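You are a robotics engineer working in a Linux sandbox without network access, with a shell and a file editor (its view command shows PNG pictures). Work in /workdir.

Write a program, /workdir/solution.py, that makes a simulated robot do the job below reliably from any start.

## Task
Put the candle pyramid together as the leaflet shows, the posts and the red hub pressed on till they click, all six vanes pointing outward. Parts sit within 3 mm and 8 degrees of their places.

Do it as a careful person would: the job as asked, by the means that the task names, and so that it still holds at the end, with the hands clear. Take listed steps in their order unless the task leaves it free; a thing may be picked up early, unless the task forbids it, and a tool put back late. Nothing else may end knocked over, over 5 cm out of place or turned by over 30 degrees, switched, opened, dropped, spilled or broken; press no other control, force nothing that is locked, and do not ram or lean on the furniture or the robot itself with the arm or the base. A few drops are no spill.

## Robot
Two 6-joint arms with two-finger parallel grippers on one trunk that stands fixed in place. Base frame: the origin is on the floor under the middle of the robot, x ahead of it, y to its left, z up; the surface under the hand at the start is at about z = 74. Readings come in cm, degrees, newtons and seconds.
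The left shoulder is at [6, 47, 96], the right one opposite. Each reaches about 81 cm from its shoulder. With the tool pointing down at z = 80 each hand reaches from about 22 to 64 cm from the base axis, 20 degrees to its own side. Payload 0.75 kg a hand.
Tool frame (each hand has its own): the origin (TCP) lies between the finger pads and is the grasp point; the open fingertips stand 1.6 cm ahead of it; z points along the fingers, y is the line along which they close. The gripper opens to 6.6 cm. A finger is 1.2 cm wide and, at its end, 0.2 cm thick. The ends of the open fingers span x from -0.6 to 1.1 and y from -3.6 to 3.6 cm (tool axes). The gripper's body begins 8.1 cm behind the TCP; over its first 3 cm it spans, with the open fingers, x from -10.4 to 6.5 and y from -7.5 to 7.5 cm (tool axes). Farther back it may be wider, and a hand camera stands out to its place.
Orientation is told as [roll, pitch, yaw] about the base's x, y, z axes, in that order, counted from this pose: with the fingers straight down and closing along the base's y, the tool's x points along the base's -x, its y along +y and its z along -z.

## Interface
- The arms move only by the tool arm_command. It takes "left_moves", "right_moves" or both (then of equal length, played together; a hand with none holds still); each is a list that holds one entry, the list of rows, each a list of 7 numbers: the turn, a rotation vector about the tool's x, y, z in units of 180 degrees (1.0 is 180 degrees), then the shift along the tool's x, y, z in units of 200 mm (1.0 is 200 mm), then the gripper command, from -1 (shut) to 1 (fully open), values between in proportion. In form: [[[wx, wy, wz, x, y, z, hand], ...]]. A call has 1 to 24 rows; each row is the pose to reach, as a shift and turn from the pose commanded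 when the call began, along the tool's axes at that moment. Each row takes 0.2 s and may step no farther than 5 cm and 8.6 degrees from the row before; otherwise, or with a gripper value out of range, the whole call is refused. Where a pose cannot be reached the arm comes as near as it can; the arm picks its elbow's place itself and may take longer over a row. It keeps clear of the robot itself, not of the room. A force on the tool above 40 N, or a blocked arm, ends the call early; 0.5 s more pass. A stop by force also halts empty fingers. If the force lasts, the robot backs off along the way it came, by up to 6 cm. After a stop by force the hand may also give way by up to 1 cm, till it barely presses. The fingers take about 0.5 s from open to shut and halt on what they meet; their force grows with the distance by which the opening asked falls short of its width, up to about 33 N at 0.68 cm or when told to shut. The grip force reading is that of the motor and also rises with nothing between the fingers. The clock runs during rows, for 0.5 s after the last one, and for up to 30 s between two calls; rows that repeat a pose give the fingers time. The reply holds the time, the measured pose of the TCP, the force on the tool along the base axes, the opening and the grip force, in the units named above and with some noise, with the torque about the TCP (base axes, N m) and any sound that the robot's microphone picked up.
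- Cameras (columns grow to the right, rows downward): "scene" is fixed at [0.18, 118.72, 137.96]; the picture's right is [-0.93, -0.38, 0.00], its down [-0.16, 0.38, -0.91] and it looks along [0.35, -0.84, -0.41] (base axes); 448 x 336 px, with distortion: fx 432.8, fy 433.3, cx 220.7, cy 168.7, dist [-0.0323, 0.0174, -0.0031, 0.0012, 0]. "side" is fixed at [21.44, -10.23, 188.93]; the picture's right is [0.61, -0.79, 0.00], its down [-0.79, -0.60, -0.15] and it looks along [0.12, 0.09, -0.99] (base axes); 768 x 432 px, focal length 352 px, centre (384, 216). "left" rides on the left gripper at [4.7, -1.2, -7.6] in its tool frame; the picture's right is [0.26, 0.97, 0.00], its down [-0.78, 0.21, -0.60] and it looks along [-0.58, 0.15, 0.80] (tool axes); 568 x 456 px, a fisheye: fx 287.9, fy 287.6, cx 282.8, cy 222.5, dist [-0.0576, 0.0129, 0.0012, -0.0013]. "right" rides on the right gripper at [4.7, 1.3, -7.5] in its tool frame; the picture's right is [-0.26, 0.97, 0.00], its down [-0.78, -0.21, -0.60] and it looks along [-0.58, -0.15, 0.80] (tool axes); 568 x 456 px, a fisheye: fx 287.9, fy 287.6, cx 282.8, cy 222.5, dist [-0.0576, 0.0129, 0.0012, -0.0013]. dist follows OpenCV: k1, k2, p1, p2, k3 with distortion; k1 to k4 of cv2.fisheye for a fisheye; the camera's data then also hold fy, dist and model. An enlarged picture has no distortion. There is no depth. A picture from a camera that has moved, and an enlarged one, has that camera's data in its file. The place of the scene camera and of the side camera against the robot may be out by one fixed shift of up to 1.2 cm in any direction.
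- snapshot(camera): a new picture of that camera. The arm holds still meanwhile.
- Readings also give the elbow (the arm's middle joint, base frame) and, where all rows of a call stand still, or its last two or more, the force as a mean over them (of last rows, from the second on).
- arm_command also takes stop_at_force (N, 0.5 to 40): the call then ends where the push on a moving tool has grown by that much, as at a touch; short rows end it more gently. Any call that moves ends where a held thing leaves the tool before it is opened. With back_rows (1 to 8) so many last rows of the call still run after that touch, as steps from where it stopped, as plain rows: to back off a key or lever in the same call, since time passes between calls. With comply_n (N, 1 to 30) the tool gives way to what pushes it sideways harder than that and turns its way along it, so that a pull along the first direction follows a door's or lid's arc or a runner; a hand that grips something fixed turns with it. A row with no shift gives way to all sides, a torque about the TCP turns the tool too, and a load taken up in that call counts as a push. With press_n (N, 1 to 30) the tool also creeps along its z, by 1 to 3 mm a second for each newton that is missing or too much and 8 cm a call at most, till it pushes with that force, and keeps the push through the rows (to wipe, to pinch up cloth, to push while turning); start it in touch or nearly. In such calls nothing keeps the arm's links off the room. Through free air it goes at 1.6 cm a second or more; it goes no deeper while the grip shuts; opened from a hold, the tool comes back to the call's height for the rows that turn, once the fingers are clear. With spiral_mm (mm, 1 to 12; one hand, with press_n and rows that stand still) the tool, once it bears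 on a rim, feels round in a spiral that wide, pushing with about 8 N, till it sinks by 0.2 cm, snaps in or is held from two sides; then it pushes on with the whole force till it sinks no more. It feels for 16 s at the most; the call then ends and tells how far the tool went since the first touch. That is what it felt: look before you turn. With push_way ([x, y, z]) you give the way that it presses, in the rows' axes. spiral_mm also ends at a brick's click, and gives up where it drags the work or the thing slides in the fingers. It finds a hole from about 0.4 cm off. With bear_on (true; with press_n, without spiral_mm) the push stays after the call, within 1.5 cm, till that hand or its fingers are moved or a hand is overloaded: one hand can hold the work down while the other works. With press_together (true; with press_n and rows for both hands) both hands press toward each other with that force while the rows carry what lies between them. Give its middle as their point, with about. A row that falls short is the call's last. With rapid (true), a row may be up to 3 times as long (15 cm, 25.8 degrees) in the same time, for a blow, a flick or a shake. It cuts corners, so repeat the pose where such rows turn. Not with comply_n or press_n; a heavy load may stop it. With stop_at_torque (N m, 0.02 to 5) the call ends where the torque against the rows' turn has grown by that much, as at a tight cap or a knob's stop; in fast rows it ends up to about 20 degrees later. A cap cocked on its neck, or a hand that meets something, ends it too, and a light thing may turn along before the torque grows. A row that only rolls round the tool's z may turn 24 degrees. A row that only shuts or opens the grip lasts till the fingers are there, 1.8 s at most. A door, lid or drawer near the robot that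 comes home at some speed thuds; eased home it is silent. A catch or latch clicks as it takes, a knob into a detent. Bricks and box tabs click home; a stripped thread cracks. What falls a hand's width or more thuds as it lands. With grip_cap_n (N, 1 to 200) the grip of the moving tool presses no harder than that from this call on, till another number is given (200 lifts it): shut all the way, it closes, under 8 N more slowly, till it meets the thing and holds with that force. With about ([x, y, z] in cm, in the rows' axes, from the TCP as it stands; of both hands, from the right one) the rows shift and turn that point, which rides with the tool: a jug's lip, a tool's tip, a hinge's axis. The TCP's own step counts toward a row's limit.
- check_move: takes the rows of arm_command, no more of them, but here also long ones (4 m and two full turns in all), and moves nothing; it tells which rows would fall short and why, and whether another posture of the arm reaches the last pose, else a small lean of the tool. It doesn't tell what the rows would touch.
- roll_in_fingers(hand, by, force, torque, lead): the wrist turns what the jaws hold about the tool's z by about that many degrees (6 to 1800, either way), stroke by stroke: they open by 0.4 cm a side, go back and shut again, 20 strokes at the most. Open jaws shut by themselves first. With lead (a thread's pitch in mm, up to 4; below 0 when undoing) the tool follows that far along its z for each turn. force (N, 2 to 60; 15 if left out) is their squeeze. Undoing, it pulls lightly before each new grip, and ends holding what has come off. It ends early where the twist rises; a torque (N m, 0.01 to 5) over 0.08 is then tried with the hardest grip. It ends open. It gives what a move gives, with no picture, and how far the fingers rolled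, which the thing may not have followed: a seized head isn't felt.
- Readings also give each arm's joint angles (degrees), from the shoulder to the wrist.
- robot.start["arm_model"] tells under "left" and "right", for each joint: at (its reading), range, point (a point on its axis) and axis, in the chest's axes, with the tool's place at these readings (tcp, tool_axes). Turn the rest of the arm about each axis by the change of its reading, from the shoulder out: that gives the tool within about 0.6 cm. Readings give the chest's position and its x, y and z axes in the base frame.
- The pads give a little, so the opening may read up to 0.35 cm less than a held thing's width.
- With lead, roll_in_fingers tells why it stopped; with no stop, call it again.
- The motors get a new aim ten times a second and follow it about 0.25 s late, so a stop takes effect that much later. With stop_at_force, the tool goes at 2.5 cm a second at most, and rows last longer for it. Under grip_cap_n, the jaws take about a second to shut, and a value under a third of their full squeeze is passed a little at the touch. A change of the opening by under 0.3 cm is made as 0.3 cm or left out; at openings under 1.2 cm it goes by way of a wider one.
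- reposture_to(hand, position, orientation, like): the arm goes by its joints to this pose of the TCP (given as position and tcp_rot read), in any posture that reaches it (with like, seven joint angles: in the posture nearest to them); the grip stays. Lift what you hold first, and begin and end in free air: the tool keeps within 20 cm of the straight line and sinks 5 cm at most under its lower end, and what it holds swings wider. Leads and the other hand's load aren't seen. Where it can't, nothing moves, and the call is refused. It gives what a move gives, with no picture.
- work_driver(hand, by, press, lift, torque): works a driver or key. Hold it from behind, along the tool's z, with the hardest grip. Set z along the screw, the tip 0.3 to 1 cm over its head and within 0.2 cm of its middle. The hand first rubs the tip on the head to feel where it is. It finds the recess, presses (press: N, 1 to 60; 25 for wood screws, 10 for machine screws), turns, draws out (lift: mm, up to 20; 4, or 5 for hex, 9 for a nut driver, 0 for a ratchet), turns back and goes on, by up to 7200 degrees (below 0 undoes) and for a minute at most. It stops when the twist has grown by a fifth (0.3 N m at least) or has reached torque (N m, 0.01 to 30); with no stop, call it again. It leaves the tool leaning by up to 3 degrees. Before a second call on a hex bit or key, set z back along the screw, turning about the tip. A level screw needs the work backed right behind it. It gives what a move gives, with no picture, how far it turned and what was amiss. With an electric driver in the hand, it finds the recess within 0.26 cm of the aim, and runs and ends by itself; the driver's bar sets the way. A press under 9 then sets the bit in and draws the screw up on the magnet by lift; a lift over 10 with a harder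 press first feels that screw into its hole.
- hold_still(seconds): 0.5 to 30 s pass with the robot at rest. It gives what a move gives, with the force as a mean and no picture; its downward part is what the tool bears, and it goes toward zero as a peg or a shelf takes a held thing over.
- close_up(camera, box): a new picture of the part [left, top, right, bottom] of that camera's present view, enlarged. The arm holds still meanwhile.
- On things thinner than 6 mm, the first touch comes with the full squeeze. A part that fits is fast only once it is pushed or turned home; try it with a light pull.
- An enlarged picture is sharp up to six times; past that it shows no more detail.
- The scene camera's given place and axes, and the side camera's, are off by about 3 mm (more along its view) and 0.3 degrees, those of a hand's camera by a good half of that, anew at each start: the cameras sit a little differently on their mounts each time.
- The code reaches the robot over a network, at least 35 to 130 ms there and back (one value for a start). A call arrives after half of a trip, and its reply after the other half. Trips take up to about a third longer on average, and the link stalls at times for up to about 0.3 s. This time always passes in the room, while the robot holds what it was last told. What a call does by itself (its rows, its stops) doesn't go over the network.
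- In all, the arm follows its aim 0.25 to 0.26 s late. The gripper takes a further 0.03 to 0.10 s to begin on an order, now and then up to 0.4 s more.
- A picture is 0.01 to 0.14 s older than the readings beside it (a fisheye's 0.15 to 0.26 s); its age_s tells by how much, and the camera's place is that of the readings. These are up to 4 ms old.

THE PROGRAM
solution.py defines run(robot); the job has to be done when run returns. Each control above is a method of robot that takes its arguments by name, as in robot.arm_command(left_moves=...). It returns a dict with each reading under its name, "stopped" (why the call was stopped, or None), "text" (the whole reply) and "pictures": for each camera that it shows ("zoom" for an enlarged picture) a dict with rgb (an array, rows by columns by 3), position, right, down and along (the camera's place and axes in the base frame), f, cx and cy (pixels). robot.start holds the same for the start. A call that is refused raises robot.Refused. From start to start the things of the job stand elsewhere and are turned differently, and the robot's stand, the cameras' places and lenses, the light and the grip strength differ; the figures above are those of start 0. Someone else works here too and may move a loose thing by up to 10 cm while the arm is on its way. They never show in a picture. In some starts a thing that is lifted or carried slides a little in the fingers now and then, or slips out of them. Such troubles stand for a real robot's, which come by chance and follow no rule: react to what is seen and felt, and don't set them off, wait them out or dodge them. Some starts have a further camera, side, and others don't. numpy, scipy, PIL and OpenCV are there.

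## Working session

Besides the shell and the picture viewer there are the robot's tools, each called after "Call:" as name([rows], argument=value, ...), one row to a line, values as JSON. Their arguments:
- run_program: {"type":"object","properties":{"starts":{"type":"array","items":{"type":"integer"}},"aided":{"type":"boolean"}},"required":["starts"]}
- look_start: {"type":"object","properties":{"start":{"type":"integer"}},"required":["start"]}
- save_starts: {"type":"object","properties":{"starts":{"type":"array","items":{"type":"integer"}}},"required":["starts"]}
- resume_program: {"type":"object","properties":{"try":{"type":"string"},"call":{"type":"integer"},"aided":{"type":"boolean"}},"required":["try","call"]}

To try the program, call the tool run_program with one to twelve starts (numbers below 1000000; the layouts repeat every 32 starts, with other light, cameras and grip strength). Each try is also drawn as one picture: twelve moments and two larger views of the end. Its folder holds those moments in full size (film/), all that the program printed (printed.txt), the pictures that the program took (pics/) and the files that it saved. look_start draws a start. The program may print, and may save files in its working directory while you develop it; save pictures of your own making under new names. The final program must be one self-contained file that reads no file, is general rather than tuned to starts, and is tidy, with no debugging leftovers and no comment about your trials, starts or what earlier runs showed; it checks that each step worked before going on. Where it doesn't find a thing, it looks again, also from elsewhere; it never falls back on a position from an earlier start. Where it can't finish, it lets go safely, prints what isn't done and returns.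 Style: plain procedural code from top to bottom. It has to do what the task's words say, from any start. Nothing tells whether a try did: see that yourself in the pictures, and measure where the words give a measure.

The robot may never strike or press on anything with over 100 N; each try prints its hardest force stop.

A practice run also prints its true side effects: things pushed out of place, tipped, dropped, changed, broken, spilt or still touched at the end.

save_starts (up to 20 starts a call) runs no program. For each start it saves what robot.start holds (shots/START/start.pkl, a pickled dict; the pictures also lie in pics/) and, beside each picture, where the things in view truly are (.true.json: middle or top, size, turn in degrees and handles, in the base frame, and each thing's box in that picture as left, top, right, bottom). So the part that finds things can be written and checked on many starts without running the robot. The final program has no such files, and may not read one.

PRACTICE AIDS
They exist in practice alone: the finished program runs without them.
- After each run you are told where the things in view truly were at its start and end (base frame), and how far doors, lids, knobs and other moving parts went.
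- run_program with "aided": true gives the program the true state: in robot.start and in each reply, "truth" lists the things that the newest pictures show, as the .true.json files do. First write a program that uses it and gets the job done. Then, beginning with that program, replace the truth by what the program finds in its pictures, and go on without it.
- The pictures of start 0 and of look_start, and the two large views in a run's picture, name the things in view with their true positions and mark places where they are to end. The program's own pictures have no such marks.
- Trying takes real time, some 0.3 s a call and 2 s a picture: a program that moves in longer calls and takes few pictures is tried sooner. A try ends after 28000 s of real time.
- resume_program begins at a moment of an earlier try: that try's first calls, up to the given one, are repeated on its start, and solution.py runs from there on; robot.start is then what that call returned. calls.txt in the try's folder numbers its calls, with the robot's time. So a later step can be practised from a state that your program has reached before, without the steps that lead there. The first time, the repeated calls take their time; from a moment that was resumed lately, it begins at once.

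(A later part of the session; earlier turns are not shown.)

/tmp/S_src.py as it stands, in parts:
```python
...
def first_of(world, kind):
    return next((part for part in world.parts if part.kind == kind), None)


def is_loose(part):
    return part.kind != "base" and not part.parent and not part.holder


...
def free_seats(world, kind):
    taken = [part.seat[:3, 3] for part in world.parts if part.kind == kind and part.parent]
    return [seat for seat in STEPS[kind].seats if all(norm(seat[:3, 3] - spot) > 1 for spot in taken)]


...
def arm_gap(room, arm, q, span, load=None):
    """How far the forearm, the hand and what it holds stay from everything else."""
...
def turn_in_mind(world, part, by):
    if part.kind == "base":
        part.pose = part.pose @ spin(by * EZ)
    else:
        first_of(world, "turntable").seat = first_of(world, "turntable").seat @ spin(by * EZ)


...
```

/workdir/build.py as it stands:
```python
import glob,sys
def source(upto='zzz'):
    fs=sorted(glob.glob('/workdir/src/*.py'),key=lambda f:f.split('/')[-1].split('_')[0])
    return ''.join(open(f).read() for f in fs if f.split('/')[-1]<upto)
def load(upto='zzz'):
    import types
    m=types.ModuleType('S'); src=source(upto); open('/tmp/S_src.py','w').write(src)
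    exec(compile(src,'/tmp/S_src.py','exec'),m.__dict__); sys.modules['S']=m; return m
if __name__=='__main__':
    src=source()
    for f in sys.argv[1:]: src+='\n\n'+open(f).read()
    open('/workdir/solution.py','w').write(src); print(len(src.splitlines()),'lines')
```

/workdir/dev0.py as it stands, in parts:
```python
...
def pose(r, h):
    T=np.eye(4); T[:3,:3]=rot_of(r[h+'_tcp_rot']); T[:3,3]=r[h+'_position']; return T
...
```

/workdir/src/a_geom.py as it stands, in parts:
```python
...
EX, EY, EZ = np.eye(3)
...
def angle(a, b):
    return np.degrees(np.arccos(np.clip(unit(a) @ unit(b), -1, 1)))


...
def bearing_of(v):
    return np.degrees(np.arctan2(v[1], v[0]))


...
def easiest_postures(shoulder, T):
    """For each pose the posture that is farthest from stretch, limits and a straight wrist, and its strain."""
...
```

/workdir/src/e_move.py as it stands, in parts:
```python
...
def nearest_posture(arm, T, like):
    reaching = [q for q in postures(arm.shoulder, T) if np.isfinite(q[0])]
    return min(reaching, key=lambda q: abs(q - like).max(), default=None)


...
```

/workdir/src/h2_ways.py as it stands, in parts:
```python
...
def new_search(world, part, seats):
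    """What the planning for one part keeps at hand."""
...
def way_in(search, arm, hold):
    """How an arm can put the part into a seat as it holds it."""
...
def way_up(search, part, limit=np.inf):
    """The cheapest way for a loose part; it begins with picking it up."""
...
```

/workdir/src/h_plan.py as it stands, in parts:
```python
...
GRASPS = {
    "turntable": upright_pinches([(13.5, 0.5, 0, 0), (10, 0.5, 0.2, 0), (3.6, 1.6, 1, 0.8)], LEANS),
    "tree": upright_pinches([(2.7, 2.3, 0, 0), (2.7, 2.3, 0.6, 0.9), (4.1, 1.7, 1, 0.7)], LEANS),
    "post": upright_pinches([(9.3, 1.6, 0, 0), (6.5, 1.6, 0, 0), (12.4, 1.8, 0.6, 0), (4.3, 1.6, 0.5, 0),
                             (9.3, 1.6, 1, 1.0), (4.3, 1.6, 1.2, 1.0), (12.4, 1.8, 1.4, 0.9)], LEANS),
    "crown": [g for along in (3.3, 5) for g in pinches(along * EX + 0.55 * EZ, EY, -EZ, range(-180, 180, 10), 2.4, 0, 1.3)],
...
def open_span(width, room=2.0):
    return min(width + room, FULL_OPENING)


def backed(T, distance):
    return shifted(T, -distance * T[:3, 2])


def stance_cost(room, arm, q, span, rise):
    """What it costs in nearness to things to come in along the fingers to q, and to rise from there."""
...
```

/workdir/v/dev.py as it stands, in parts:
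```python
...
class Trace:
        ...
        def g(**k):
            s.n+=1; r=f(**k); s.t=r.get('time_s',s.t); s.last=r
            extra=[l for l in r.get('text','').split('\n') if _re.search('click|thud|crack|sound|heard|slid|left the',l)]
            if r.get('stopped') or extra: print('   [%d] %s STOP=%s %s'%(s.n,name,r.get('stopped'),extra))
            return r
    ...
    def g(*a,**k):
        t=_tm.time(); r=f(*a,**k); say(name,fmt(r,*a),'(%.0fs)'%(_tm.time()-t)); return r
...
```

```bash
cd /workdir; cat v/devv.py v/w0.py v/t3.py v/truth.py v/exp8.py; ls v runs shots; tail -30 runs/028_start0/printed.txt
```

```text
# offline worlds from the truth, for testing the planner
from devv import *
from truth import truth
class Fake:
    def __init__(s,n): s.start=pickle.load(open(f'/workdir/shots/{n}/start.pkl','rb'))
def part_at(kind,T): return Record(kind=kind,pose=T,parent=None,holder=None,spoiled={})
def offline(n):
    robot=Fake(n); W=Record(robot=robot,arms={s:new_arm(robot,s) for s in ('left','right')},table=74.0,chance=np.random.default_rng(0),parts=[])
    T=truth(n); b=[t for t in T if 'base' in t['name']][0]; bx,by=b['centre'][:2]
    W.fixtures=cloud_of([np.array([[bx+17,by-18,74],[bx+17,by+22,74],[bx+33,by-18,74],[bx+33,by+22,74],[bx+33,by-18,98],[bx+33,by+22,98.]])],1.2)
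    W.parts=[part_at('base',frame([bx,by,76.4],turn(b['yaw']*EZ)))]
    for t in T:
        k=[k for k in SHAPES if k in t['name']][0]; c=np.array(t['centre'],float); R=turn(t['yaw']*EZ)
        if k=='base': continue
        if k=='vane': R=R@turn(-t['tilt']*EX); P=frame(c-R@[3.9,0,0.6],R)
        else:
            R=R@turn(t['tilt']*EX); S_=SOLIDS[k]; P=frame(c-R@((S_.low+S_.high)/2),R)
        P[2,3]+=max(0,74-apply(P,SOLIDS[k].corners)[:,2].min())
        W.parts.append(part_at(k,P))
    p=first_of(W,'post')
    if p: W.parts+=[part_at('post',shifted(p.pose,-5.5*k*EY)) for k in (1,2)]
    W.parts.append(part_at('hub',frame([29,-15,74])))
    return W
from w0 import *
print({k:len(g) for k,g in GRASPS.items()})
for n in map(int,sys.argv[1:]):
    W=offline(n); print('start',n,W.parts[0].pose[:2,3])
    for kind,step in STEPS.items():
        for part in [p for p in W.parts if p.kind==kind]:
            t=time.time(); seats=free_seats(W,kind)
            if not seats: break
            if kind=='post': seats=[max(seats,key=lambda s:(W.parts[0].pose@s)[0,3])]
            if kind in('tree','vane'): seats=step.seats
            s=new_search(W,part,seats); w=way_up(s,part); txt=''
            if w.cost<np.inf:
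                arm,g=w.arm,w.grasp; txt='%s pick tilt %d'%(arm.side,angle(w.stance.pose[:3,2],-EZ))+' w%.1f'%g.width
                for p in (2,1,0):
                    o=way_on(s,arm,g,p)
                    if o.act=='place': txt+=' place tilt %d cost %.1f'%(angle(o.stance.pose[:3,2],-EZ),o.cost); break
                    txt+=' pass(%.1f w%.1f z%d)'%(o.meeting.cost,o.grasp.width,links(arm.shoulder,o.meeting.giving)[2][2,3]); arm,g=other_arm(W,arm),o.grasp
            print('  ',kind,part.pose[:2,3].round(),'%.1f'%w.cost,txt,'%.1fs'%(time.time()-t))
            part.seat=free_seats(W,kind)[0] if kind!='post' else seats[0]; part.parent=first_of(W,step.parent)
import json,glob,numpy as np
def truth(n):
    out={}
    for f in glob.glob(f'shots/{n}/pics/*.true.json'):
        d=json.load(open(f))
        for t in (d if isinstance(d,list) else d['things']): out[(t['name'],tuple(t['centre']))]=t
    return list(out.values())
if __name__=='__main__':
  for n in range(16):
    T=truth(n); d=lambda t:min(np.hypot(t['centre'][0]-6,t['centre'][1]-s) for s in (47,-47))
    b=[t for t in T if 'base' in t['name']][0]
    print(n,'base',b['centre'][:2],b['yaw'],'|',' '.join('%s(%d,%d)d%d t%d'%(t['name'].split()[-1][:2],*t['centre'][:2],d(t),t['tilt']) for t in T if (d(t)>62 or t['tilt'] not in (0,76) and not 70<t['tilt']<82) and 'base' not in t['name']), '|',{k:sum(k in t['name'] for t in T) for k in ('vane','tree','candle','post','hub')}.values().__repr__()[12:-1])
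def part_at(kind,T): return Record(kind=kind,pose=T,parent=None,holder=None)
def vane_at(c,y,t):
    R=turn(y*EZ)@turn(-t*EX); return part_at('vane',frame(c-R@[3.9,0,0.6],R))
def world0(robot):
    robot=DBG.robot=Trace(robot)
    W=Record(robot=robot,arms={s:new_arm(robot,s) for s in ('left','right')},table=74.0,chance=np.random.default_rng(0))
    tun,B=_pk.load(open('/workdir/v/cal.pkl','rb'))[0]
    for k,a in enumerate(W.arms.values()): a.offsets=tun[12*k:12*k+6]; a.mount=nudged(a.given_mount,tun[12*k+6:12*k+12],a.given_mount[:3,3]); take_reading(a,robot.start)
    W.fixtures=cloud_of([np.array([[64,-14,74],[64,26,74],[80,-14,74],[80,26,74],[80,-14,98],[80,26,98.]])],1.2)
    W.parts=[part_at('base',B),part_at('turntable',frame([55,23.2,75.8],turn(30*EZ)))]+[part_at('tree',frame([*p,75])) for p in ((29.5,32.2),(40.9,40.5),(40.3,27.7))]
    W.parts+=[part_at('post',frame([36,y,75.7])) for y in (41.7,36.2,30.7)]+[part_at('crown',frame([53.7,41,74],turn(-38*EZ))),part_at('hub',frame([28.6,-15.3,74]))]
    W.parts+=[part_at('candle',frame([33.5,y,74.4])) for y in (-26.3,-31.8,-37.3)]
    W.parts+=[vane_at(*a) for a in (([49.1,-29.4,75.4],-108,33),([44.6,-16.3,75.1],153,78),([49,-40.6,75.1],-92,76),([37.3,-45.5,75.1],-57,76),([65.6,-26.7,75.1],-35,76),([69.6,-38.9,75.1],-92,76))]
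    return W
def goals_of(parent,seats,kind): return np.array([pose_of(parent)@s@r for s in seats for r in spins(kind)])
def plan(W,arm,part,parent,seats):
    t=_tm.time(); room=room_for(W,arm,[part]); best=Record(cost=np.inf); here=pose_of(part)@spins(part.kind); there=goals_of(parent,seats,part.kind)
    gs=[g for g in GRASPS[part.kind] if g.final]; low=[g.cost+sum(easiest_postures(arm.shoulder,p@g.pose)[1].min() for p in (here,there)) for g in gs]
    for k in np.argsort(low):
        if low[k]>=best.cost: break
        g=gs[k]; a=best_stance(room,arm,here@g.pose,open_span(g.width),3,best.cost-g.cost)
        if np.isinf(a.cost): continue
        b=best_stance(room,arm,there@g.pose,open_span(g.width,1),HOVER[part.kind],best.cost-g.cost-a.cost)
        if g.cost+a.cost+b.cost<best.cost: best=Record(cost=g.cost+a.cost+b.cost,grasp=g,a=a,b=b)
    if np.isfinite(best.cost): say('plan',part.kind,'%.2f+%.2f+%.2f'%(best.grasp.cost,best.a.cost,best.b.cost),'z',best.a.pose[:3,2],best.b.pose[:3,2],'G',best.grasp.pose[:3,3],'%.1fs'%(_tm.time()-t))
    else: say('no plan',part.kind)
    return best
def settle(arm,T,tol=0.1):
    for i in range(3):
        if norm(T[:3,3]-arm.pose[:3,3])<tol: break
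        steer(arm,arm.pose[:3,3],T[:3,3]-arm.pose[:3,3],weights=(1,1,1))
    return (arm.pose[:3,3]-T[:3,3])
def pick(W,arm,part,grasp,st):
    span=open_span(grasp.width); G=inv(part.pose)@st.pose
    if not go(W,arm,nearest_posture(arm,backed(st.pose,BACK),st.q),span): say('no route'); return False
    v=look_at(arm,part); old=part.pose
    if part.kind in('turntable','hub','crown'):
        fs=[]
        for y in range(0,120 if part.kind!='hub' else 60,15): part.pose=old@spin(y*EZ); fs.append((refit(W,[v],part,(3,3,15,1,1,0.3),2),y))
        f,y=max(fs,key=lambda f:f[0].score); part.pose=f.pose
        G=inv(frame(f.pose[:3,3]))@shifted(st.pose,f.pose[:3,3]-old[:3,3]); G=inv(f.pose)@frame(f.pose[:3,3])@G
    else: f=refit(W,[v],part,(3,3,3,1,1,0.3),2); part.pose=f.pose
    say('pre',round(f.score,2),f.pose[:3,3]-old[:3,3]); snap('pre',v,[(SHAPES[part.kind],part.pose)])
    glide(arm,backed(part.pose@G,1.5)); v2=look_at(arm,part); old=part.pose; f=refit(W,[v,v2],part,(3,3,3,1,1,0.3)); part.pose=f.pose
    say('pre2',round(f.score,2),f.pose[:3,3]-old[:3,3])
    T=part.pose@G; glide(arm,T,0.8); e0=arm.pose[:3,3]-T[:3,3]; say('at',e0,settle(arm,T,0.15))
    set_fingers(arm,0,5); part.grip=inv(arm.pose)@part.pose; part.grip[1,3]-=apply(part.grip,apply(G,[0,0,0]))[1]; part.holder=arm; arm.load=part
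    glide(arm,shifted(arm.pose,3.5*EZ),1.0,free=False); held(W,arm,part,[look_at(arm,part)]); return True
def held(W,arm,part,views,tag='held'):
    f=refit(W,views,part,(5,10,5,0.4,0.15,0.4),0.8,arm.pose[:3,:3]); D=inv(arm.pose)@f.pose@inv(part.grip); part.grip=inv(arm.pose)@f.pose
    say(tag,'open',arm.opening,'score',round(f.score,2),f.count,'turn',turn_of(D),'shift',D[:3,3])
    for v in views: snap(tag,v,[(SHAPES[part.kind],f.pose)]+([(SHAPES[W.target.kind],pose_of(W.target))] if tag!='held' else []))
    return f
def set_pose(part,T):
    if part.parent: part.seat=inv(pose_of(part.parent))@T
    else: part.pose=T
def measure(W,arm,part,parent,seat,tag,loaded=False):
    W.target=parent; pts=np.vstack([apply(pose_of(part),SOLIDS[part.kind].corners),apply(pose_of(parent),SOLIDS[parent.kind].corners)])
    v=look(arm,pts,15); old=pose_of(parent); f=refit(W,[v],parent,(3,3,8,1,1,1) if loaded else (1,1,8,0.5,0.5,0.3),1.5); D=inv(old)@f.pose
    g=refit(W,[v],part,(5,10,5,0.4,0.15,0.4),0,arm.pose[:3,:3]); S=inv(arm.pose)@g.pose@inv(part.grip); part.grip=inv(arm.pose)@g.pose
    if not loaded and parent.kind in('turntable','hub'): parent.seat=parent.seat@spin(turn_of(D)[2]*EZ)
    goal=f.pose@seat; E=inv(goal)@g.pose; R=goal[:3,:3]; snap(tag,v,[(SHAPES[part.kind],g.pose),(SHAPES[parent.kind],f.pose)])
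    say(tag,'parent %.2f'%f.score,turn_of(D),D[:3,3],'| part %.2f'%g.score,turn_of(S),S[:3,3],'| REL',R@E[:3,3],R@turn_of(E),'open',arm.opening); return goal
PINS={'turntable':1.4,'tree':1.0,'post':1.33,'crown':1.35,'hub':1.1,'vane':1.2,'candle':1.29}
def insert(W,arm,part,parent,seats,press=(0.2,),tries=5):
    kind=part.kind; room=room_for(W,arm); goals=goals_of(parent,seats,kind); w=max(arm.opening,0.5)+0.2; depth=PINS[kind]
    st=best_stance(room,arm,goals@inv(part.grip),open_span(w,1),HOVER[kind])
    if np.isinf(st.cost): say('no stance'); return
    seat=inv(pose_of(parent))@goals[st.index]; goal=goals[st.index]; tool=lambda h: goal@frame(h*EZ)@inv(part.grip)
    tip=np.array([0,0,-depth if kind not in('crown','hub','candle') else 0]); err=lambda: apply(pose_of(part),tip)-apply(goal,tip)
    def step(h,free=True):
        steer(arm,apply(pose_of(part),tip),h*EZ-err(),free); return '(%2.0f %2.0f|%3.0f)'%tuple(100*(err()-depth*EZ))
    if not go(W,arm,nearest_posture(arm,tool(HOVER[kind]+1.5),st.q)): say('no route'); return
    goal=measure(W,arm,part,parent,seat,'high'); glide(arm,tool(HOVER[kind]),0.8); goal=measure(W,arm,part,parent,seat,'hover')
    if kind=='crown':
        say(*[step(h) for h in (5.7,5.2,4.7,4.2,3.7,3.2,2.7,2.3)]); goal=measure(W,arm,part,parent,seat,'hover')
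    for n in range(tries):
        out=[step(depth+0.6),step(depth+0.3)]
        for i in range(3):
            if norm(err()[:2])<0.09 and err()[2]<depth+0.45: break
            out.append(step(depth+0.2))
        out+=[step(depth-0.1,False),step(depth-0.5,False)]; say(*out,arm.reply[arm.side+'_mean force'])
        free=goal; goal=measure(W,arm,part,parent,seat,'in',True); e=err(); goal=free
        if e[2]<depth-0.2: break
        glide(arm,tool(depth+1.2),0.6,free=False); goal=measure(W,arm,part,parent,seat,'hover')
    for p in press:
        s=glide(arm,tool(-p),0.3,free=False); say('press',p,s,err(),arm.reply[arm.side+'_mean force']); measure(W,arm,part,parent,seat,'pressed',True)
        if 'click' in arm.reply['text']: break
    if p>0.3: glide(arm,tool(0),0.5,free=False)
    part.parent,part.seat,part.holder,arm.load=parent,seat,None,None
    set_fingers(arm,open_span(w,1.2),4); glide(arm,backed(arm.pose,BACK),1.0)
    v=look_at(arm,part,parent); g=refit(W,[v],parent,(2,2,5,0.6,0.6,0.6),1.5); v.pose=pose_of(parent)@inv(g.pose)@v.pose; f=refit(W,[v],part,(3,3,5,.3,.3,.5),1); E=inv(pose_of(part))@f.pose
    say('after',round(f.score,2),E[:3,3],turn_of(E)); snap('after',v,[(SHAPES[kind],f.pose),(SHAPES[parent.kind],pose_of(parent))])
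def job(W,arm,part,parent,seats,**k):
    park(W,other_arm(W,arm)); p=plan(W,arm,part,parent,seats)
    if np.isfinite(p.cost) and pick(W,arm,part,p.grasp,p.a): insert(W,arm,part,parent,seats,**k)
def ring(r,z,n,first=0): return [spin((first+360*k/n)*EZ)@frame([r,0,z]) for k in range(n)]
runs:
002_start0
003_start0
004_start0
005_start0
006_start0
006_start2
006_start4
007_start0
008_start0
008_start4
009_start0
010_start0
011_start0
012_start0
013_start0
014_start0
015_start1
015_start2
016_start0
017_start0
018_start0
019_start0
020_start0
021_start0
022_start0
023_start0
024_start0
025_start0
026_start0
027_start0
028_start0

shots:
0
1
10
11
12
13
14
15
2
3
4
5
6
7
8
9

v:
a.png
b.png
basefits.pkl
cal.pkl
cal0.py
carve.py
col.py
d6.py
dev.py
devlog.py
dump.py
exp6.py
exp7.py
exp8.py
fitbase.py
fr.py
fr2.py
fr3.py
kin1.py
kin2.py
kindata.pkl
l1
l3
log1.pkl
log2_418.pkl
log2_463.pkl
log2_525.pkl
log3.pkl
log4_3564.pkl
log4_3775.pkl
log5.pkl
log6.pkl
log7.pkl
m1.py
mont.py
parts.py
run10.py
run11.py
run12.py
run13.py
run8.py
run9.py
scenes.png
t1.py
t2.py
t3.py
truth.py
w0.py
[468 706s]   d45 fit vane r 0.71 n163 turn [-0.4  0.2  1. ] shift [-0.12 -0.15  0.07] 0.0s
[473 718s]   d46 fit vane l 0.52 n138 turn [-0.5  1.4  1.1] shift [ 0.02 -0.07  0.05] 0.1s
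[475 720s]   d47 fit vane l 0.51 n271 turn [-1.6 -0.3  0.6] shift [ 0.   -0.04 -0.04] 0.0s
[479 727s] hand_over vane True cost 4.4 last 1.3 pass open [1.08, 1.67] (39s)
[480 727s]   d48 fit vane l 0.57 n122 turn [1.7 0.4 0.1] shift [-0.04 -0.04 -0.03] 0.0s
[486 738s]   d50 seat vane 0.49/395 [-18.  -9. 345.] [-0.1  0.  -0.1]
[489 741s]   d52 seat vane 0.49/341 [ -9.  -8. 194.] [-0.5 -0.1 -0.1]
[495 748s]   d53 amiss vane 0.52/334 0.74/103 [-4.  1. 69.] [-0.4  0.2  0.4]
[501 756s]   d54 amiss vane 0.43/421 0.70/177 [  3. -30.  24.] [-0.4 -2.2 -1.8]
[501 756s] place vane True cost 0.7 last 0.7 place tilt 31 open [2.48, 6.54] (66s)
[501 756s] saved vane2
[503 762s]   d55 fit vane r 0.80 n201 turn [1.5 3.3 0.3] shift [0.1  0.12 0.07] 0.0s
[505 763s]   d56 fit vane r 0.84 n391 turn [ 0.7  1.4 -0.3] shift [-0.   -0.03 -0.14] 0.0s
[511 773s] pick vane True cost 9.1 last 1.0 pick right tilt 15 w3.8 at [ 48. -17.] open [2.48, 1.92] (26s)
[512 773s]   d57 fit vane r 0.58 n145 turn [ 2.9 13.   0.4] shift [0.31 0.34 0.01] 0.1s
[516 786s]   d58 fit vane l 0.71 n196 turn [-5.3 -3.1 -1.7] shift [-0.29 -0.    0.33] 0.1s
[518 788s]   d59 fit vane l 0.84 n238 turn [-2.7 -1.6  0.1] shift [-0.12  0.08 -0.06] 0.1s
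[522 796s] hand_over vane True cost 8.8 last 1.0 pass open [0.09, 3.29] (40s)
[523 796s]   d60 fit vane l 0.86 n51 turn [ 1.5  2.4 -0.3] shift [-0.14 -0.05 -0.06] 0.1s
[530 807s]   d61 fit vane r 0.53 n143 turn [-0.4  0.5  1.2] shift [ 0.02  0.29 -0.13] 0.1s
[532 809s]   d62 fit vane r 0.56 n282 turn [-0.3 -0.3 -0.5] shift [ 0.06  0.04 -0.04] 0.1s
[536 817s] hand_over vane True cost 4.3 last 1.0 pass open [1.67, 1.08] (36s)
[537 817s]   d63 fit vane r 0.57 n142 turn [ 0.6  0.2 -1. ] shift [-0.02  0.07 -0.14] 0.1s
[545 829s]   d65 seat vane 0.50/414 [-31.   8. 296.] [-0.4  1.3  0.2]
[548 832s]   d67 seat vane 0.49/389 [ -5.  -4. 180.] [-0.4 -0.  -0. ]
[554 839s]   d68 amiss vane 0.47/379 0.76/102 [12. -3. 61.] [-0.6 -0.9  0.4]
[560 848s]   d69 amiss vane 0.49/443 0.77/188 [ 2.  1. 12.] [ 1.2 -0.5  0.3]
[560 848s] place vane True cost 0.7 last 0.7 place tilt 29 open [6.6, 2.48] (68s)
[560 848s] saved vane1
[560 848s] FAILED vanecat: v/devv.py: No such file or directory
```

```bash
cd /workdir; cat devv.py; ls; ls runs/028_start0 | head -100 | tr '\n' ' '; ls shots/0 shots/0/pics; python3 -c "
import json;d=json.load(open('shots/0/pics/000_scene.true.json'));print(json.dumps(d)[:2500])"
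```

```text
import sys; sys.path.insert(0,'/workdir')
import build; S=build.load()
from S import *
import pickle,time
np.set_printoptions(precision=2,suppress=True,linewidth=170)
def campose(p):
    R=np.stack([p['right'],p['down'],p['along']],1); u,_,v=np.linalg.svd(R); return frame(p['position'],u@v)
def draw(view,items,scale=1):
    im=np.clip(view.rgb,0,255).astype(np.uint8)[:,:,::-1].copy()
    if scale!=1: im=cv2.resize(im,None,fx=scale,fy=scale,interpolation=cv2.INTER_CUBIC)
    for it in items:
        E=seen_edges(view,it[0],it[1],most=2000)
        for p,k in zip(E.pixels,E.kinds):
            u,v=((p+0.5)*scale-0.5).round().astype(int); im[v,u]=it[2] if len(it)>2 else [(255,0,255),(255,255,0),(0,255,0)][k]
    return im
def grid(ims,cols,out='v/a.png',w=None):
    if w: ims=[cv2.resize(i,(w,int(i.shape[0]*w/i.shape[1])),interpolation=cv2.INTER_AREA) for i in ims]
    h=max(i.shape[0] for i in ims); ww=max(i.shape[1] for i in ims)
    ims=[cv2.copyMakeBorder(i,0,h-i.shape[0],0,ww-i.shape[1],cv2.BORDER_CONSTANT) for i in ims]
    while len(ims)%cols: ims.append(np.zeros_like(ims[0]))
    cv2.imwrite('/workdir/'+out,np.vstack([np.hstack(ims[i:i+cols]) for i in range(0,len(ims),cols)]))
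def refine_params(make,p,free,items,rounds=2,reach=4,slack=(20,20,20,5,5,5),sig=0.3):
    """items: list of [views, T]; Gauss-Newton on shape parameters and poses together"""
    p=dict(p); p0=dict(p)
    for it in range(rounds):
        M=make(**p); Ms=[make(**{**p,k:p[k]+1e-4}) for k in free]
        H=np.diag([1/(sig*(30 if k.startswith('deg') else 1))**2 for k in free]); g=H@np.array([p0[k]-p[k] for k in free]); sc=[]
        for item in items:
            views,T=item[:2]; sl=item[2] if len(item)>2 else slack
            r=fit(views,M,T,sl,reaches=(reach,reach,3)); item[1]=T=r.pose; sc.append(r.score)
            A=np.zeros((len(free)+6,)*2); b=np.zeros(len(free)+6)
            for view in views:
                E=seen_edges(view,M,T,most=3000); off,st=match_edges(view,E,reach); eye=apply(inv(T),view.pose[:3,3])
                J=pixel_jacobian(view,apply(T,E.points),E.normals,T[:3,3]); base=outline(M,eye); cols=[]
                for m in Ms:
                    o=outline(m,eye)
                    if len(o)!=len(base):
                        from scipy.spatial import cKDTree
                        d,i=cKDTree(o[:,:3]).query(E.points); P=np.where((d<2e-3)[:,None],o[i,:3],E.points)
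                    else: P=o[E.index,:3]
                    cols.append(((project(view,apply(T,P))-E.pixels)*E.normals).sum(1)/1e-4)
                J=np.hstack([np.array(cols).T,J]); w=st/(1+(off/(reach/2))**2)**2/4
                A+=J.T@(J*w[:,None]); b+=J.T@(w*off)
            n=len(free); A[n:,n:]+=np.diag(1/np.array(sl,float)**2); K=A[:n,n:]@inv(A[n:,n:])
            H+=A[:n,:n]-K@A[n:,:n]; g+=b[:n]-K@b[n:]
        d=np.linalg.solve(H,g)
        for k,x in zip(free,d): p[k]+=x
    sd=np.sqrt(np.diag(inv(H)))
    print('score %.2f min %.2f'%(np.mean(sc),min(sc)),' '.join('%s=%.3f(%.3f)'%(k,p[k],s) for k,s in zip(free,sd)))
    return p
__pycache__
build.py
dev0.py
devv.py
pics
py
runs
shots
solution.py
src
start0
v
calls.txt d001_vane.jpg d002_vane.jpg d003_vane.jpg d004_vane.jpg d005_vane.jpg d006_vane.jpg d007_seat.jpg d008_seat.jpg d009_seat.jpg d010_seat.jpg d011_amiss.jpg d012_amiss.jpg d013_vane.jpg d014_vane.jpg d015_vane.jpg d016_vane.jpg d017_vane.jpg d018_vane.jpg d019_seat.jpg d020_seat.jpg d021_seat.jpg d022_seat.jpg d023_amiss.jpg d024_seat.jpg d025_seat.jpg d026_amiss.jpg d027_amiss.jpg d028_vane.jpg d029_vane.jpg d030_vane.jpg d031_vane.jpg d032_vane.jpg d033_vane.jpg d034_seat.jpg d035_seat.jpg d036_seat.jpg d037_seat.jpg d038_amiss.jpg d039_amiss.jpg d040_hub.jpg d041_hub.jpg d042_hub.jpg d043_vane.jpg d044_vane.jpg d045_vane.jpg d046_vane.jpg d047_vane.jpg d048_vane.jpg d049_seat.jpg d050_seat.jpg d051_seat.jpg d052_seat.jpg d053_amiss.jpg d054_amiss.jpg d055_vane.jpg d056_vane.jpg d057_vane.jpg d058_vane.jpg d059_vane.jpg d060_vane.jpg d061_vane.jpg d062_vane.jpg d063_vane.jpg d064_seat.jpg d065_seat.jpg d066_seat.jpg d067_seat.jpg d068_amiss.jpg d069_amiss.jpg film film.png pics printed.txt solution.py vane1.pkl vane2.pkl vane3.pkl vane4.pkl vane5.pkl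 shots/0:
pics
start.pkl

shots/0/pics:
000_left.json
000_left.png
000_left.true.json
000_right.json
000_right.png
000_right.true.json
000_scene.json
000_scene.png
000_scene.true.json
000_side.json
000_side.png
000_side.true.json
{"time_s": 0.0, "things": [{"name": "pyramid base", "centre": [46.3, 4.2, 75.9], "size": [22.0, 22.0, 3.9], "yaw": -7.0, "tilt": 0, "foot_top_z": [74.0, 77.9], "box": [189, 167, 258, 206]}, {"name": "turntable", "centre": [55.0, 23.2, 84.2], "size": [10.0, 10.0, 19.7], "yaw": -90.0, "tilt": 0, "foot_top_z": [74.4, 94.1], "box": [153, 149, 188, 216]}, {"name": "fir tree", "centre": [29.5, 32.2, 77.4], "size": [2.7, 2.7, 6.8], "yaw": 118.0, "tilt": 0, "foot_top_z": [74.0, 80.8], "box": [238, 226, 249, 250]}, {"name": "candle", "centre": [33.5, -26.3, 77.7], "size": [1.4, 1.4, 7.3], "yaw": -90.0, "tilt": 0, "foot_top_z": [74.0, 81.3], "box": [285, 141, 289, 159]}, {"name": "fir tree", "centre": [40.9, 40.5, 77.4], "size": [2.7, 2.7, 6.8], "yaw": -98.0, "tilt": 0, "foot_top_z": [74.0, 80.8], "box": [183, 234, 194, 258]}, {"name": "candle", "centre": [33.5, -31.8, 77.7], "size": [1.4, 1.4, 7.3], "yaw": -90.0, "tilt": 0, "foot_top_z": [74.0, 81.3], "box": [289, 137, 293, 154]}, {"name": "fir tree", "centre": [40.3, 27.7, 77.4], "size": [2.7, 2.7, 6.8], "yaw": 133.0, "tilt": 0, "foot_top_z": [74.0, 80.8], "box": [207, 212, 210, 230]}, {"name": "candle", "centre": [33.5, -37.3, 77.7], "size": [1.4, 1.4, 7.3], "yaw": -90.0, "tilt": 0, "foot_top_z": [74.0, 81.3], "box": [293, 134, 297, 148]}, {"name": "three-armed crown", "centre": [55.0, 39.9, 75.3], "size": [13.4, 15.4, 2.6], "yaw": -38.0, "tilt": 0, "foot_top_z": [74.0, 76.6], "box": [118, 228, 176, 265]}, {"name": "vane", "centre": [49.1, -29.4, 75.4], "size": [9.0, 3.7, 3.6], "yaw": -108.0, "tilt": 33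, "foot_top_z": [72.6, 78.2], "box": [240, 145, 260, 156]}, {"name": "vane", "centre": [44.6, -16.3, 75.1], "size": [9.0, 3.7, 3.6], "yaw": 153.0, "tilt": 78, "foot_top_z": [72.6, 77.7], "box": [240, 159, 262, 170]}, {"name": "vane", "centre": [49.0, -40.6, 75.1], "size": [9.0, 3.7, 3.6], "yaw": -92.0, "tilt": 76, "foot_top_z": [72.5, 77.6], "box": [251, 134, 264, 146]}, {"name": "vane", "centre": [37.3, -45.5, 75.1], "size": [9.0, 3.7, 3.6], "yaw": -57.0, "tilt": 76, "foot_top_z": [72.5, 77.6], "box": [281, 133, 297, 146]}, {"name": "vane", "centre": [65.6, -26.7, 75.1], "size": [9.0, 3.7, 3.6], "yaw": -35.0, "tilt": 76, "foot_top_z": [72.5, 77.6], "box": [198, 141, 217, 152]}, {"name": "vane", "centre": [69.6, -38.9, 75.1], "size": [9.0, 3.7, 3.6], "yaw": -92.0, "tilt": 76, "foot_top_z": [72.5, 77.6]}, {"name": "post", "centre": [36.0, 41.7, 82.4], "size": [1.8, 1.8, 16.1], "yaw": -90.0, "tilt": 0, "foot_top_z": 
```

View /workdir/start0/pics/000_side.png

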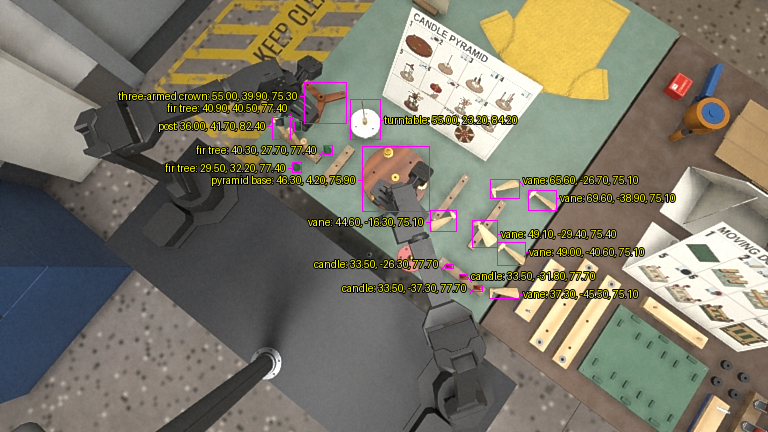

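```bash
cd /workdir; cat >> devv.py <<'E'
def loadw(path):
    class U(pickle.Unpickler):
        def find_class(s,m,n): return Record if n=='Namespace' else super().find_class(m,n)
    return U(open(path,'rb')).load()[0]
E
cat > /tmp/a.py <<'E'
from devv import *
W=loadw('runs/028_start0/vane1.pkl')
p=[p for p in W.parts if p.kind=='vane' and is_loose(p)]; print([(x.pose,x.lost) for x in p]); p=p[0]
hub=first_of(W,'hub')
for by in (0,60,120,180,240,300):
    turn_in_mind(W,hub,by); t=time.time()
    s=new_search(W,p,free_seats(W,'vane'))
    print(by,bearing_of(s.goals[0][:3,0]).round(),{a.side:s.least[a].min().round(1) for a in s.least})
    for a in W.arms.values():
        print('   ',a.side,[ (round(angle(g.pose[:3,2],-EZ)),round(way_in(s,a,g).cost,1)) for g in GRASPS['vane'] if g.final])
    w=way_up(s,p); print(w.cost,time.time()-t)
    turn_in_mind(W,hub,-by)
E
./py /tmp/a.py
```

```text
[(array([[ -0.31,   0.8 ,   0.52,  49.99],
       [ -0.95,  -0.26,  -0.17, -25.59],
       [  0.  ,  -0.54,   0.84,  74.9 ],
       [  0.  ,   0.  ,   0.  ,   1.  ]]), False)]
0 0.0 {'left': np.float64(0.2), 'right': np.float64(1.1)}
    left [(60, inf), (60, inf), (45, inf), (45, inf), (30, inf), (30, inf), (15, inf), (15, inf), (0, inf), (0, inf), (15, inf), (15, inf), (30, inf), (30, inf), (45, inf), (45, inf)]
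    right [(60, inf), (60, inf), (45, inf), (45, inf), (30, inf), (30, inf), (15, inf), (15, inf), (0, inf), (0, inf), (15, inf), (15, inf), (30, inf), (30, inf), (45, inf), (45, inf)]
inf 0.2351360321044922
60 60.0 {'left': np.float64(1.4), 'right': np.float64(0.1)}
    left [(60, inf), (60, inf), (45, inf), (45, inf), (30, inf), (30, inf), (15, inf), (15, inf), (0, inf), (0, inf), (15, inf), (15, inf), (30, inf), (30, inf), (45, np.float64(2.3)), (45, np.float64(2.4))]
    right [(60, inf), (60, inf), (45, inf), (45, inf), (30, inf), (30, inf), (15, inf), (15, inf), (0, inf), (0, inf), (15, inf), (15, inf), (30, inf), (30, inf), (45, inf), (45, inf)]
inf 0.15540838241577148
120 120.0 {'left': np.float64(0.0), 'right': np.float64(inf)}
    left [(60, inf), (60, inf), (45, inf), (45, inf), (30, inf), (30, inf), (15, inf), (15, inf), (0, inf), (0, inf), (15, np.float64(2.0)), (15, np.float64(0.8)), (30, np.float64(1.5)), (30, np.float64(0.9)), (45, np.float64(1.4)), (45, np.float64(1.1))]
    right [(60, inf), (60, inf), (45, inf), (45, inf), (30, inf), (30, inf), (15, inf), (15, inf), (0, inf), (0, inf), (15, inf), (15, inf), (30, inf), (30, inf), (45, inf), (45, inf)]
inf 0.15874958038330078
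180 -180.0 {'left': np.float64(0.1), 'right': np.float64(0.7)}
    left [(60, inf), (60, inf), (45, inf), (45, inf), (30, inf), (30, inf), (15, inf), (15, inf), (0, inf), (0, inf), (15, np.float64(1.5)), (15, np.float64(1.3)), (30, np.float64(1.3)), (30, np.float64(1.1)), (45, np.float64(1.2)), (45, np.float64(1.3))]
    right [(60, inf), (60, inf), (45, inf), (45, inf), (30, inf), (30, inf), (15, inf), (15, inf), (0, inf), (0, inf), (15, inf), (15, inf), (30, inf), (30, inf), (45, np.float64(1.6)), (45, np.float64(1.7))]
inf 0.1751863956451416
240 -120.0 {'left': np.float64(1.0), 'right': np.float64(0.0)}
    left [(60, inf), (60, inf), (45, inf), (45, inf), (30, inf), (30, inf), (15, inf), (15, inf), (0, inf), (0, inf), (15, inf), (15, inf), (30, inf), (30, inf), (45, inf), (45, inf)]
    right [(60, inf), (60, inf), (45, inf), (45, inf), (30, inf), (30, inf), (15, inf), (15, inf), (0, inf), (0, inf), (15, inf), (15, inf), (30, np.float64(2.7)), (30, np.float64(0.9)), (45, np.float64(1.4)), (45, np.float64(1.0))]
inf 0.16076135635375977
300 -60.0 {'left': np.float64(0.0), 'right': np.float64(inf)}
    left [(60, inf), (60, inf), (45, inf), (45, inf), (30, inf), (30, inf), (15, inf), (15, inf), (0, inf), (0, inf), (15, inf), (15, inf), (30, inf), (30, inf), (45, inf), (45, inf)]
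    right [(60, inf), (60, inf), (45, inf), (45, inf), (30, inf), (30, inf), (15, inf), (15, inf), (0, inf), (0, inf), (15, inf), (15, inf), (30, inf), (30, inf), (45, inf), (45, inf)]
inf 0.14791321754455566
```

```bash
cd /workdir; cat > /tmp/a.py <<'E'
from devv import *
W=loadw('runs/028_start0/vane1.pkl')
p=[p for p in W.parts if p.kind=='vane' and is_loose(p)][0]
hub=first_of(W,'hub'); turn_in_mind(W,hub,240)
s=new_search(W,p,free_seats(W,'vane')); a=W.arms['right']
print(W.table)
for g in GRASPS['vane']:
    T=p.pose@g.pose; q,st=easiest_postures(a.shoulder,T[None])
    if np.isfinite(st[0]):
        sp=open_span(g.width); gp=[round(float(arm_gap(s.room,a,nearest_posture(a,backed(T,b),q[0]),sp)),2) if nearest_posture(a,backed(T,b),q[0]) is not None else None for b in (0,2.5,5)]
        if gp[0]>-1: print(g.width,g.final,round(angle(T[:3,2],-EZ)),st.round(1),gp,stance_cost(s.room,a,q[0],sp,3))
E
./py /tmp/a.py
```

```text
74.0
1.2 True 36 [0.9] [0.02, 2.04, 2.5] inf
1.2 True 36 [0.7] [-0.01, 2.01, 2.5] inf
1.2 True 43 [0.5] [-0.04, 1.78, 2.5] inf
1.2 True 43 [0.4] [-0.1, 1.72, 2.5] inf
1.2 True 54 [0.4] [-0.69, 0.8, 2.28] inf
1.2 True 54 [0.4] [-0.12, 1.36, 2.5] inf
0.66 False 42 [0.8] [-0.37, 1.48, 2.02] inf
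```

```bash
cd /workdir; cat v/exp6.py | head -60; echo ------; cat v/cal0.py; echo -----; cat v/exp7.py | head -50; ls runs/006_start0 runs/006_start0/pics | head -40 | tr '\n' ' '; python3 - <<'E'
import pickle,numpy as np
np.set_printoptions(precision=2,suppress=True,linewidth=170)
c=pickle.load(open('v/cal.pkl','rb'))
for k,v in c.items(): print(k,v[0].reshape(4,6))
for n in range(16):
    s=pickle.load(open(f'shots/{n}/start.pkl','rb')); print(n,s['left_position'],s['left_tcp_rot'],s['right_position'],s['right_tcp_rot'],list(s['pictures']),s['arm_model']['left']['point'][1],s['chest position'])
E
```

```text
np.set_printoptions(precision=2,suppress=True,linewidth=170)
def run(robot):
    import pickle
    L,R=new_arm(robot,'left'),new_arm(robot,'right'); log=[]; mv=[]
    L.offsets=np.array([1.21,-0.04,0.02,-2.35,1.07,0.07]); R.offsets=np.array([-0.8,-0.32,0.41,2.77,-0.95,-1.64])
    for a in (L,R): take_reading(a,robot.start); anchor(a)
    def go(a,T,pace=3.5,line=True,**k):
        q0=a.q; p=straight_path(a,a.q,T,3.0 if pace>2 else 1.0) if line else None
        if p is None:
            if line: print('no line')
            q=max(postures(a.shoulder,T),key=lambda q:q[4]); p=[q]
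        s=follow(a,p,pace,**k); 
        if s: print('stopped',s)
        else: mv.append((a.side,q0,p[-2] if len(p)>1 else q0,p[-1],a.aim,a.q,a.offsets))
    def settle(a,T):
        for i in range(3):
            e=T[:3,3]-a.pose[:3,3]
            if norm(e)<0.12: break
            q=nearest_posture(a,T,a.q); d=q-a.q; send(a,[a.aim+d])
        print('settled',i,a.pose[:3,3]-T[:3,3])
    def shot(a,name,pts=None,m=18):
        v=look(a,pts,m); v.maps={}; v.arm=None; v.rgb=v.rgb.astype(np.uint8); log.append((name,a.side,v,{b.side:(b.pose,b.opening) for b in (L,R)}))
    def home(a): go(a,frame([30,52*(1 if a is L else -1),106],tool_turn(0,0)),line=False)
    def pick(a,p,tilt,head,span,roll=0,cap=200,up=10):
        T=frame(p,tool_turn(tilt,head,roll)); P=T@frame([0,0,-5])
        go(a,frame([*P[:2,3],104],T[:3,:3]),line=False,span=span); go(a,P); go(a,T,1.0); settle(a,T); shot(a,'pre',apply(T,[[0,0,0],[0,0,3]]),70)
        set_fingers(a,0,4,grip_cap_n=cap); print('opening',a.opening,a.reply[a.side+'_grasp_force']); go(a,shifted(T,up*EZ),1.5,rest=1); shot(a,'held',apply(a.pose,[[0,0,0],[0,0,3]]),90); return T
    def put(a,T):
        go(a,frame([*T[:2,3],104],T[:3,:3]),line=False); go(a,shifted(T,3*EZ)); go(a,shifted(T,0.5*EZ),1); set_fingers(a,5); go(a,frame([*T[:2,3],104],T[:3,:3]))
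    def show(a,b,name,pts,tilt,head,z=104,dist=10,more=()):
        T=frame([36,0,z],tool_turn(tilt,head)); go(a,T,line=False); sg=1 if b is R else -1
        for c,half,el in pts:
            c=a.pose[:3,3]+c*EZ; Rb=tool_turn(el,62*sg); go(b,frame(c-Rb@[1,0,dist],Rb),line=False,rest=2); shot(b,name,[c+half*EZ,c-half*EZ],25)
        home(b)
    home(R); home(L)
    T=pick(L,[29.5,32.2,78.0],30,-32,4.5); show(L,R,'tree',[(-0.5,3.5,55),(-3,1.5,65)],30,-60,dist=7); put(L,T)
    T=pick(L,[36,41.7,86],30,-10,3.5,up=12); show(L,R,'post',[(-9,2.5,55),(-4,8,55),(3,2.5,55)],30,-60,110,8); put(L,T)
    T=pick(L,[55,23.2,87],30,-25,4,up=10); show(L,R,'tt',[(-10,4,62),(-10,4,80),(-3,10,55)],30,-60,112,10); put(L,T)
    home(L)
    T=pick(R,[33.5,-37.3,79],20,10,3.5); show(R,L,'candle',[(-1.5,4,55)],20,60,dist=7); put(R,T)
    pickle.dump((log,mv),open('/workdir/v/log6.pkl','wb'))
------
from devv import *
from fitbase import mkbase
S.TABLE_HEIGHT=74; S.BASE_TOP=2.4
class FakeRobot: pass
def fake_world(start):
    r=FakeRobot(); r.start=pickle.load(open(f'shots/{start}/start.pkl','rb'))
    return Record(arms={s:new_arm(r,s) for s in ('left','right')},sightings=[],tuning=np.zeros(24))
def mkview(arm,z,r):
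    take_reading(arm,r); v=view_of(z,np.eye(4)); v.arm,v.joints,v.opening=arm,arm.joints,arm.opening; v.read=camera_pose(z)@inv(arm.given_mount); locate(v); return v
if __name__=='__main__':
    import inspect
    p={k:v.default for k,v in inspect.signature(mkbase).parameters.items()}
    p.update(hr=7.2,cr=8.8,fh=0.2,co=1.07,ci=0.71,cz=1.5,wz=0.4,wh=0.345,ch=0.1)
    Ws=[]
    for st,n in ((0,463),(4,418),(2,525)):
        W=fake_world(st); B,log=pickle.load(open(f'v/log2_{n}.pkl','rb')); W.base=frame([*B['centre'][:2],76.4],turn(B['yaw']*EZ))
        W.views=[mkview(W.arms[h],z,r) for _,h,z,r,Tc in log]; Ws.append(W)
    for rnd in range(3):
        M=mkbase(**p); items=[]
        for W in Ws:
            W.sightings=[]
            for v in W.views:
                locate(v); T=slide(v,M,W.base,4) if rnd==0 else W.base
                f=fit([v],M,T,(5,5,5,2,2,2),reaches=(20,14,10,8,5,3,2) if rnd==0 else (4,3,2,2)); note_base(W,v,f)
            e=calibrate(W); print(np.median(e).round(2),e.max().round(2),W.base[:3,3],W.tuning[:12],W.tuning[12:])
            for v in W.views: locate(v)
            items.append([W.views[::2],W.base])
        p=refine_params(mkbase,p,[k for k in p if k not in ('hr',)],items,reach=3)
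    pickle.dump([(W.tuning,W.base) for W in Ws],open('v/cal.pkl','wb'))
-----
np.set_printoptions(precision=2,suppress=True,linewidth=170)
def run(robot):
    import pickle
    L,R=new_arm(robot,'left'),new_arm(robot,'right'); log=[]
    tun,_=pickle.load(open('/workdir/v/cal.pkl','rb'))[0]
    for k,a in enumerate((L,R)): a.offsets=tun[12*k:12*k+6]; a.mount=nudged(a.given_mount,tun[12*k+6:12*k+12],a.given_mount[:3,3]); take_reading(a,robot.start); anchor(a)
    def go(a,T,**k):
        q=min(postures(a.shoulder,T),key=lambda q:abs(q[3])); s=follow(a,[q],rest=2,**k)
        if s: print(s)
    def shot(a,name,pts=None,m=18):
        v=look(a,pts,m); v.maps={}; v.arm=None; v.rgb=v.rgb.astype(np.uint8); log.append((name,a.side,v,{b.side:(b.pose,b.opening,b.q) for b in (L,R)}))
    go(R,frame([30,-52,106],tool_turn(0,0)))
    for a in (R,L):
        go(a,frame([42,-18 if a is R else 18,104],tool_turn(10,40 if a is R else -40)))
        for span in (6.6,4.5,3,2,1,0):
            set_fingers(a,span,5); shot(a,'own',apply(a.pose,[[0,0,-3]]),165); shot(a,'tips',apply(a.pose,[[0,3.6,1.6],[0,-3.6,1.6],[0,0,-1]]),25)
        set_fingers(a,6.6,4)
        if a is R: go(R,frame([30,-52,106],tool_turn(0,0)))
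    for roll in (-135,-90,-45,0,45,90,135):
        go(L,frame([44,-8,93],tool_turn(88,-55,roll)))
        c=apply(L.pose,[0,0,-5]); Rt=tool_turn(8,35); cam=frame(R=Rt)@R.mount
        if roll==-135: go(R,frame(c-26*cam[:3,2]-cam[:3,3],Rt))
        shot(R,'whole',apply(L.pose,[[0,0,3],[0,0,-22],[0,8,-10],[0,-8,-10],[-11,0,-12]]),15); shot(R,'fingers',apply(L.pose,[[0,4,2],[0,-4,2],[0,5,-9],[0,-5,-9],[4,0,-8],[-4,0,-8]]),8)
    pickle.dump(log,open('/workdir/v/log7.pkl','wb'))
runs/006_start0: calls.txt film film.png pics printed.txt solution.py  runs/006_start0/pics: 000_left.json 000_left.png 000_right.json 000_right.png 000_scene.json 000_scene.png 000_side.json 000_side.png 005_zoom.json 005_zoom.png 008_zoom.json 008_zoom.png 010_zoom.json 010_zoom.png 012_zoom.json 012_zoom.png 015_zoom.json 015_zoom.png 017_zoom.json 017_zoom.png 019_zoom.json 019_zoom.png 022_zoom.json 022_zoom.png 024_zoom.json 024_zoom.png 027_zoom.json 027_zoom.png 029_zoom.json 029_zoom.png 032_zoom.json Traceback (most recent call last):
  File "<stdin>", line 4, in <module>
AttributeError: 'list' object has no attribute 'items'
```

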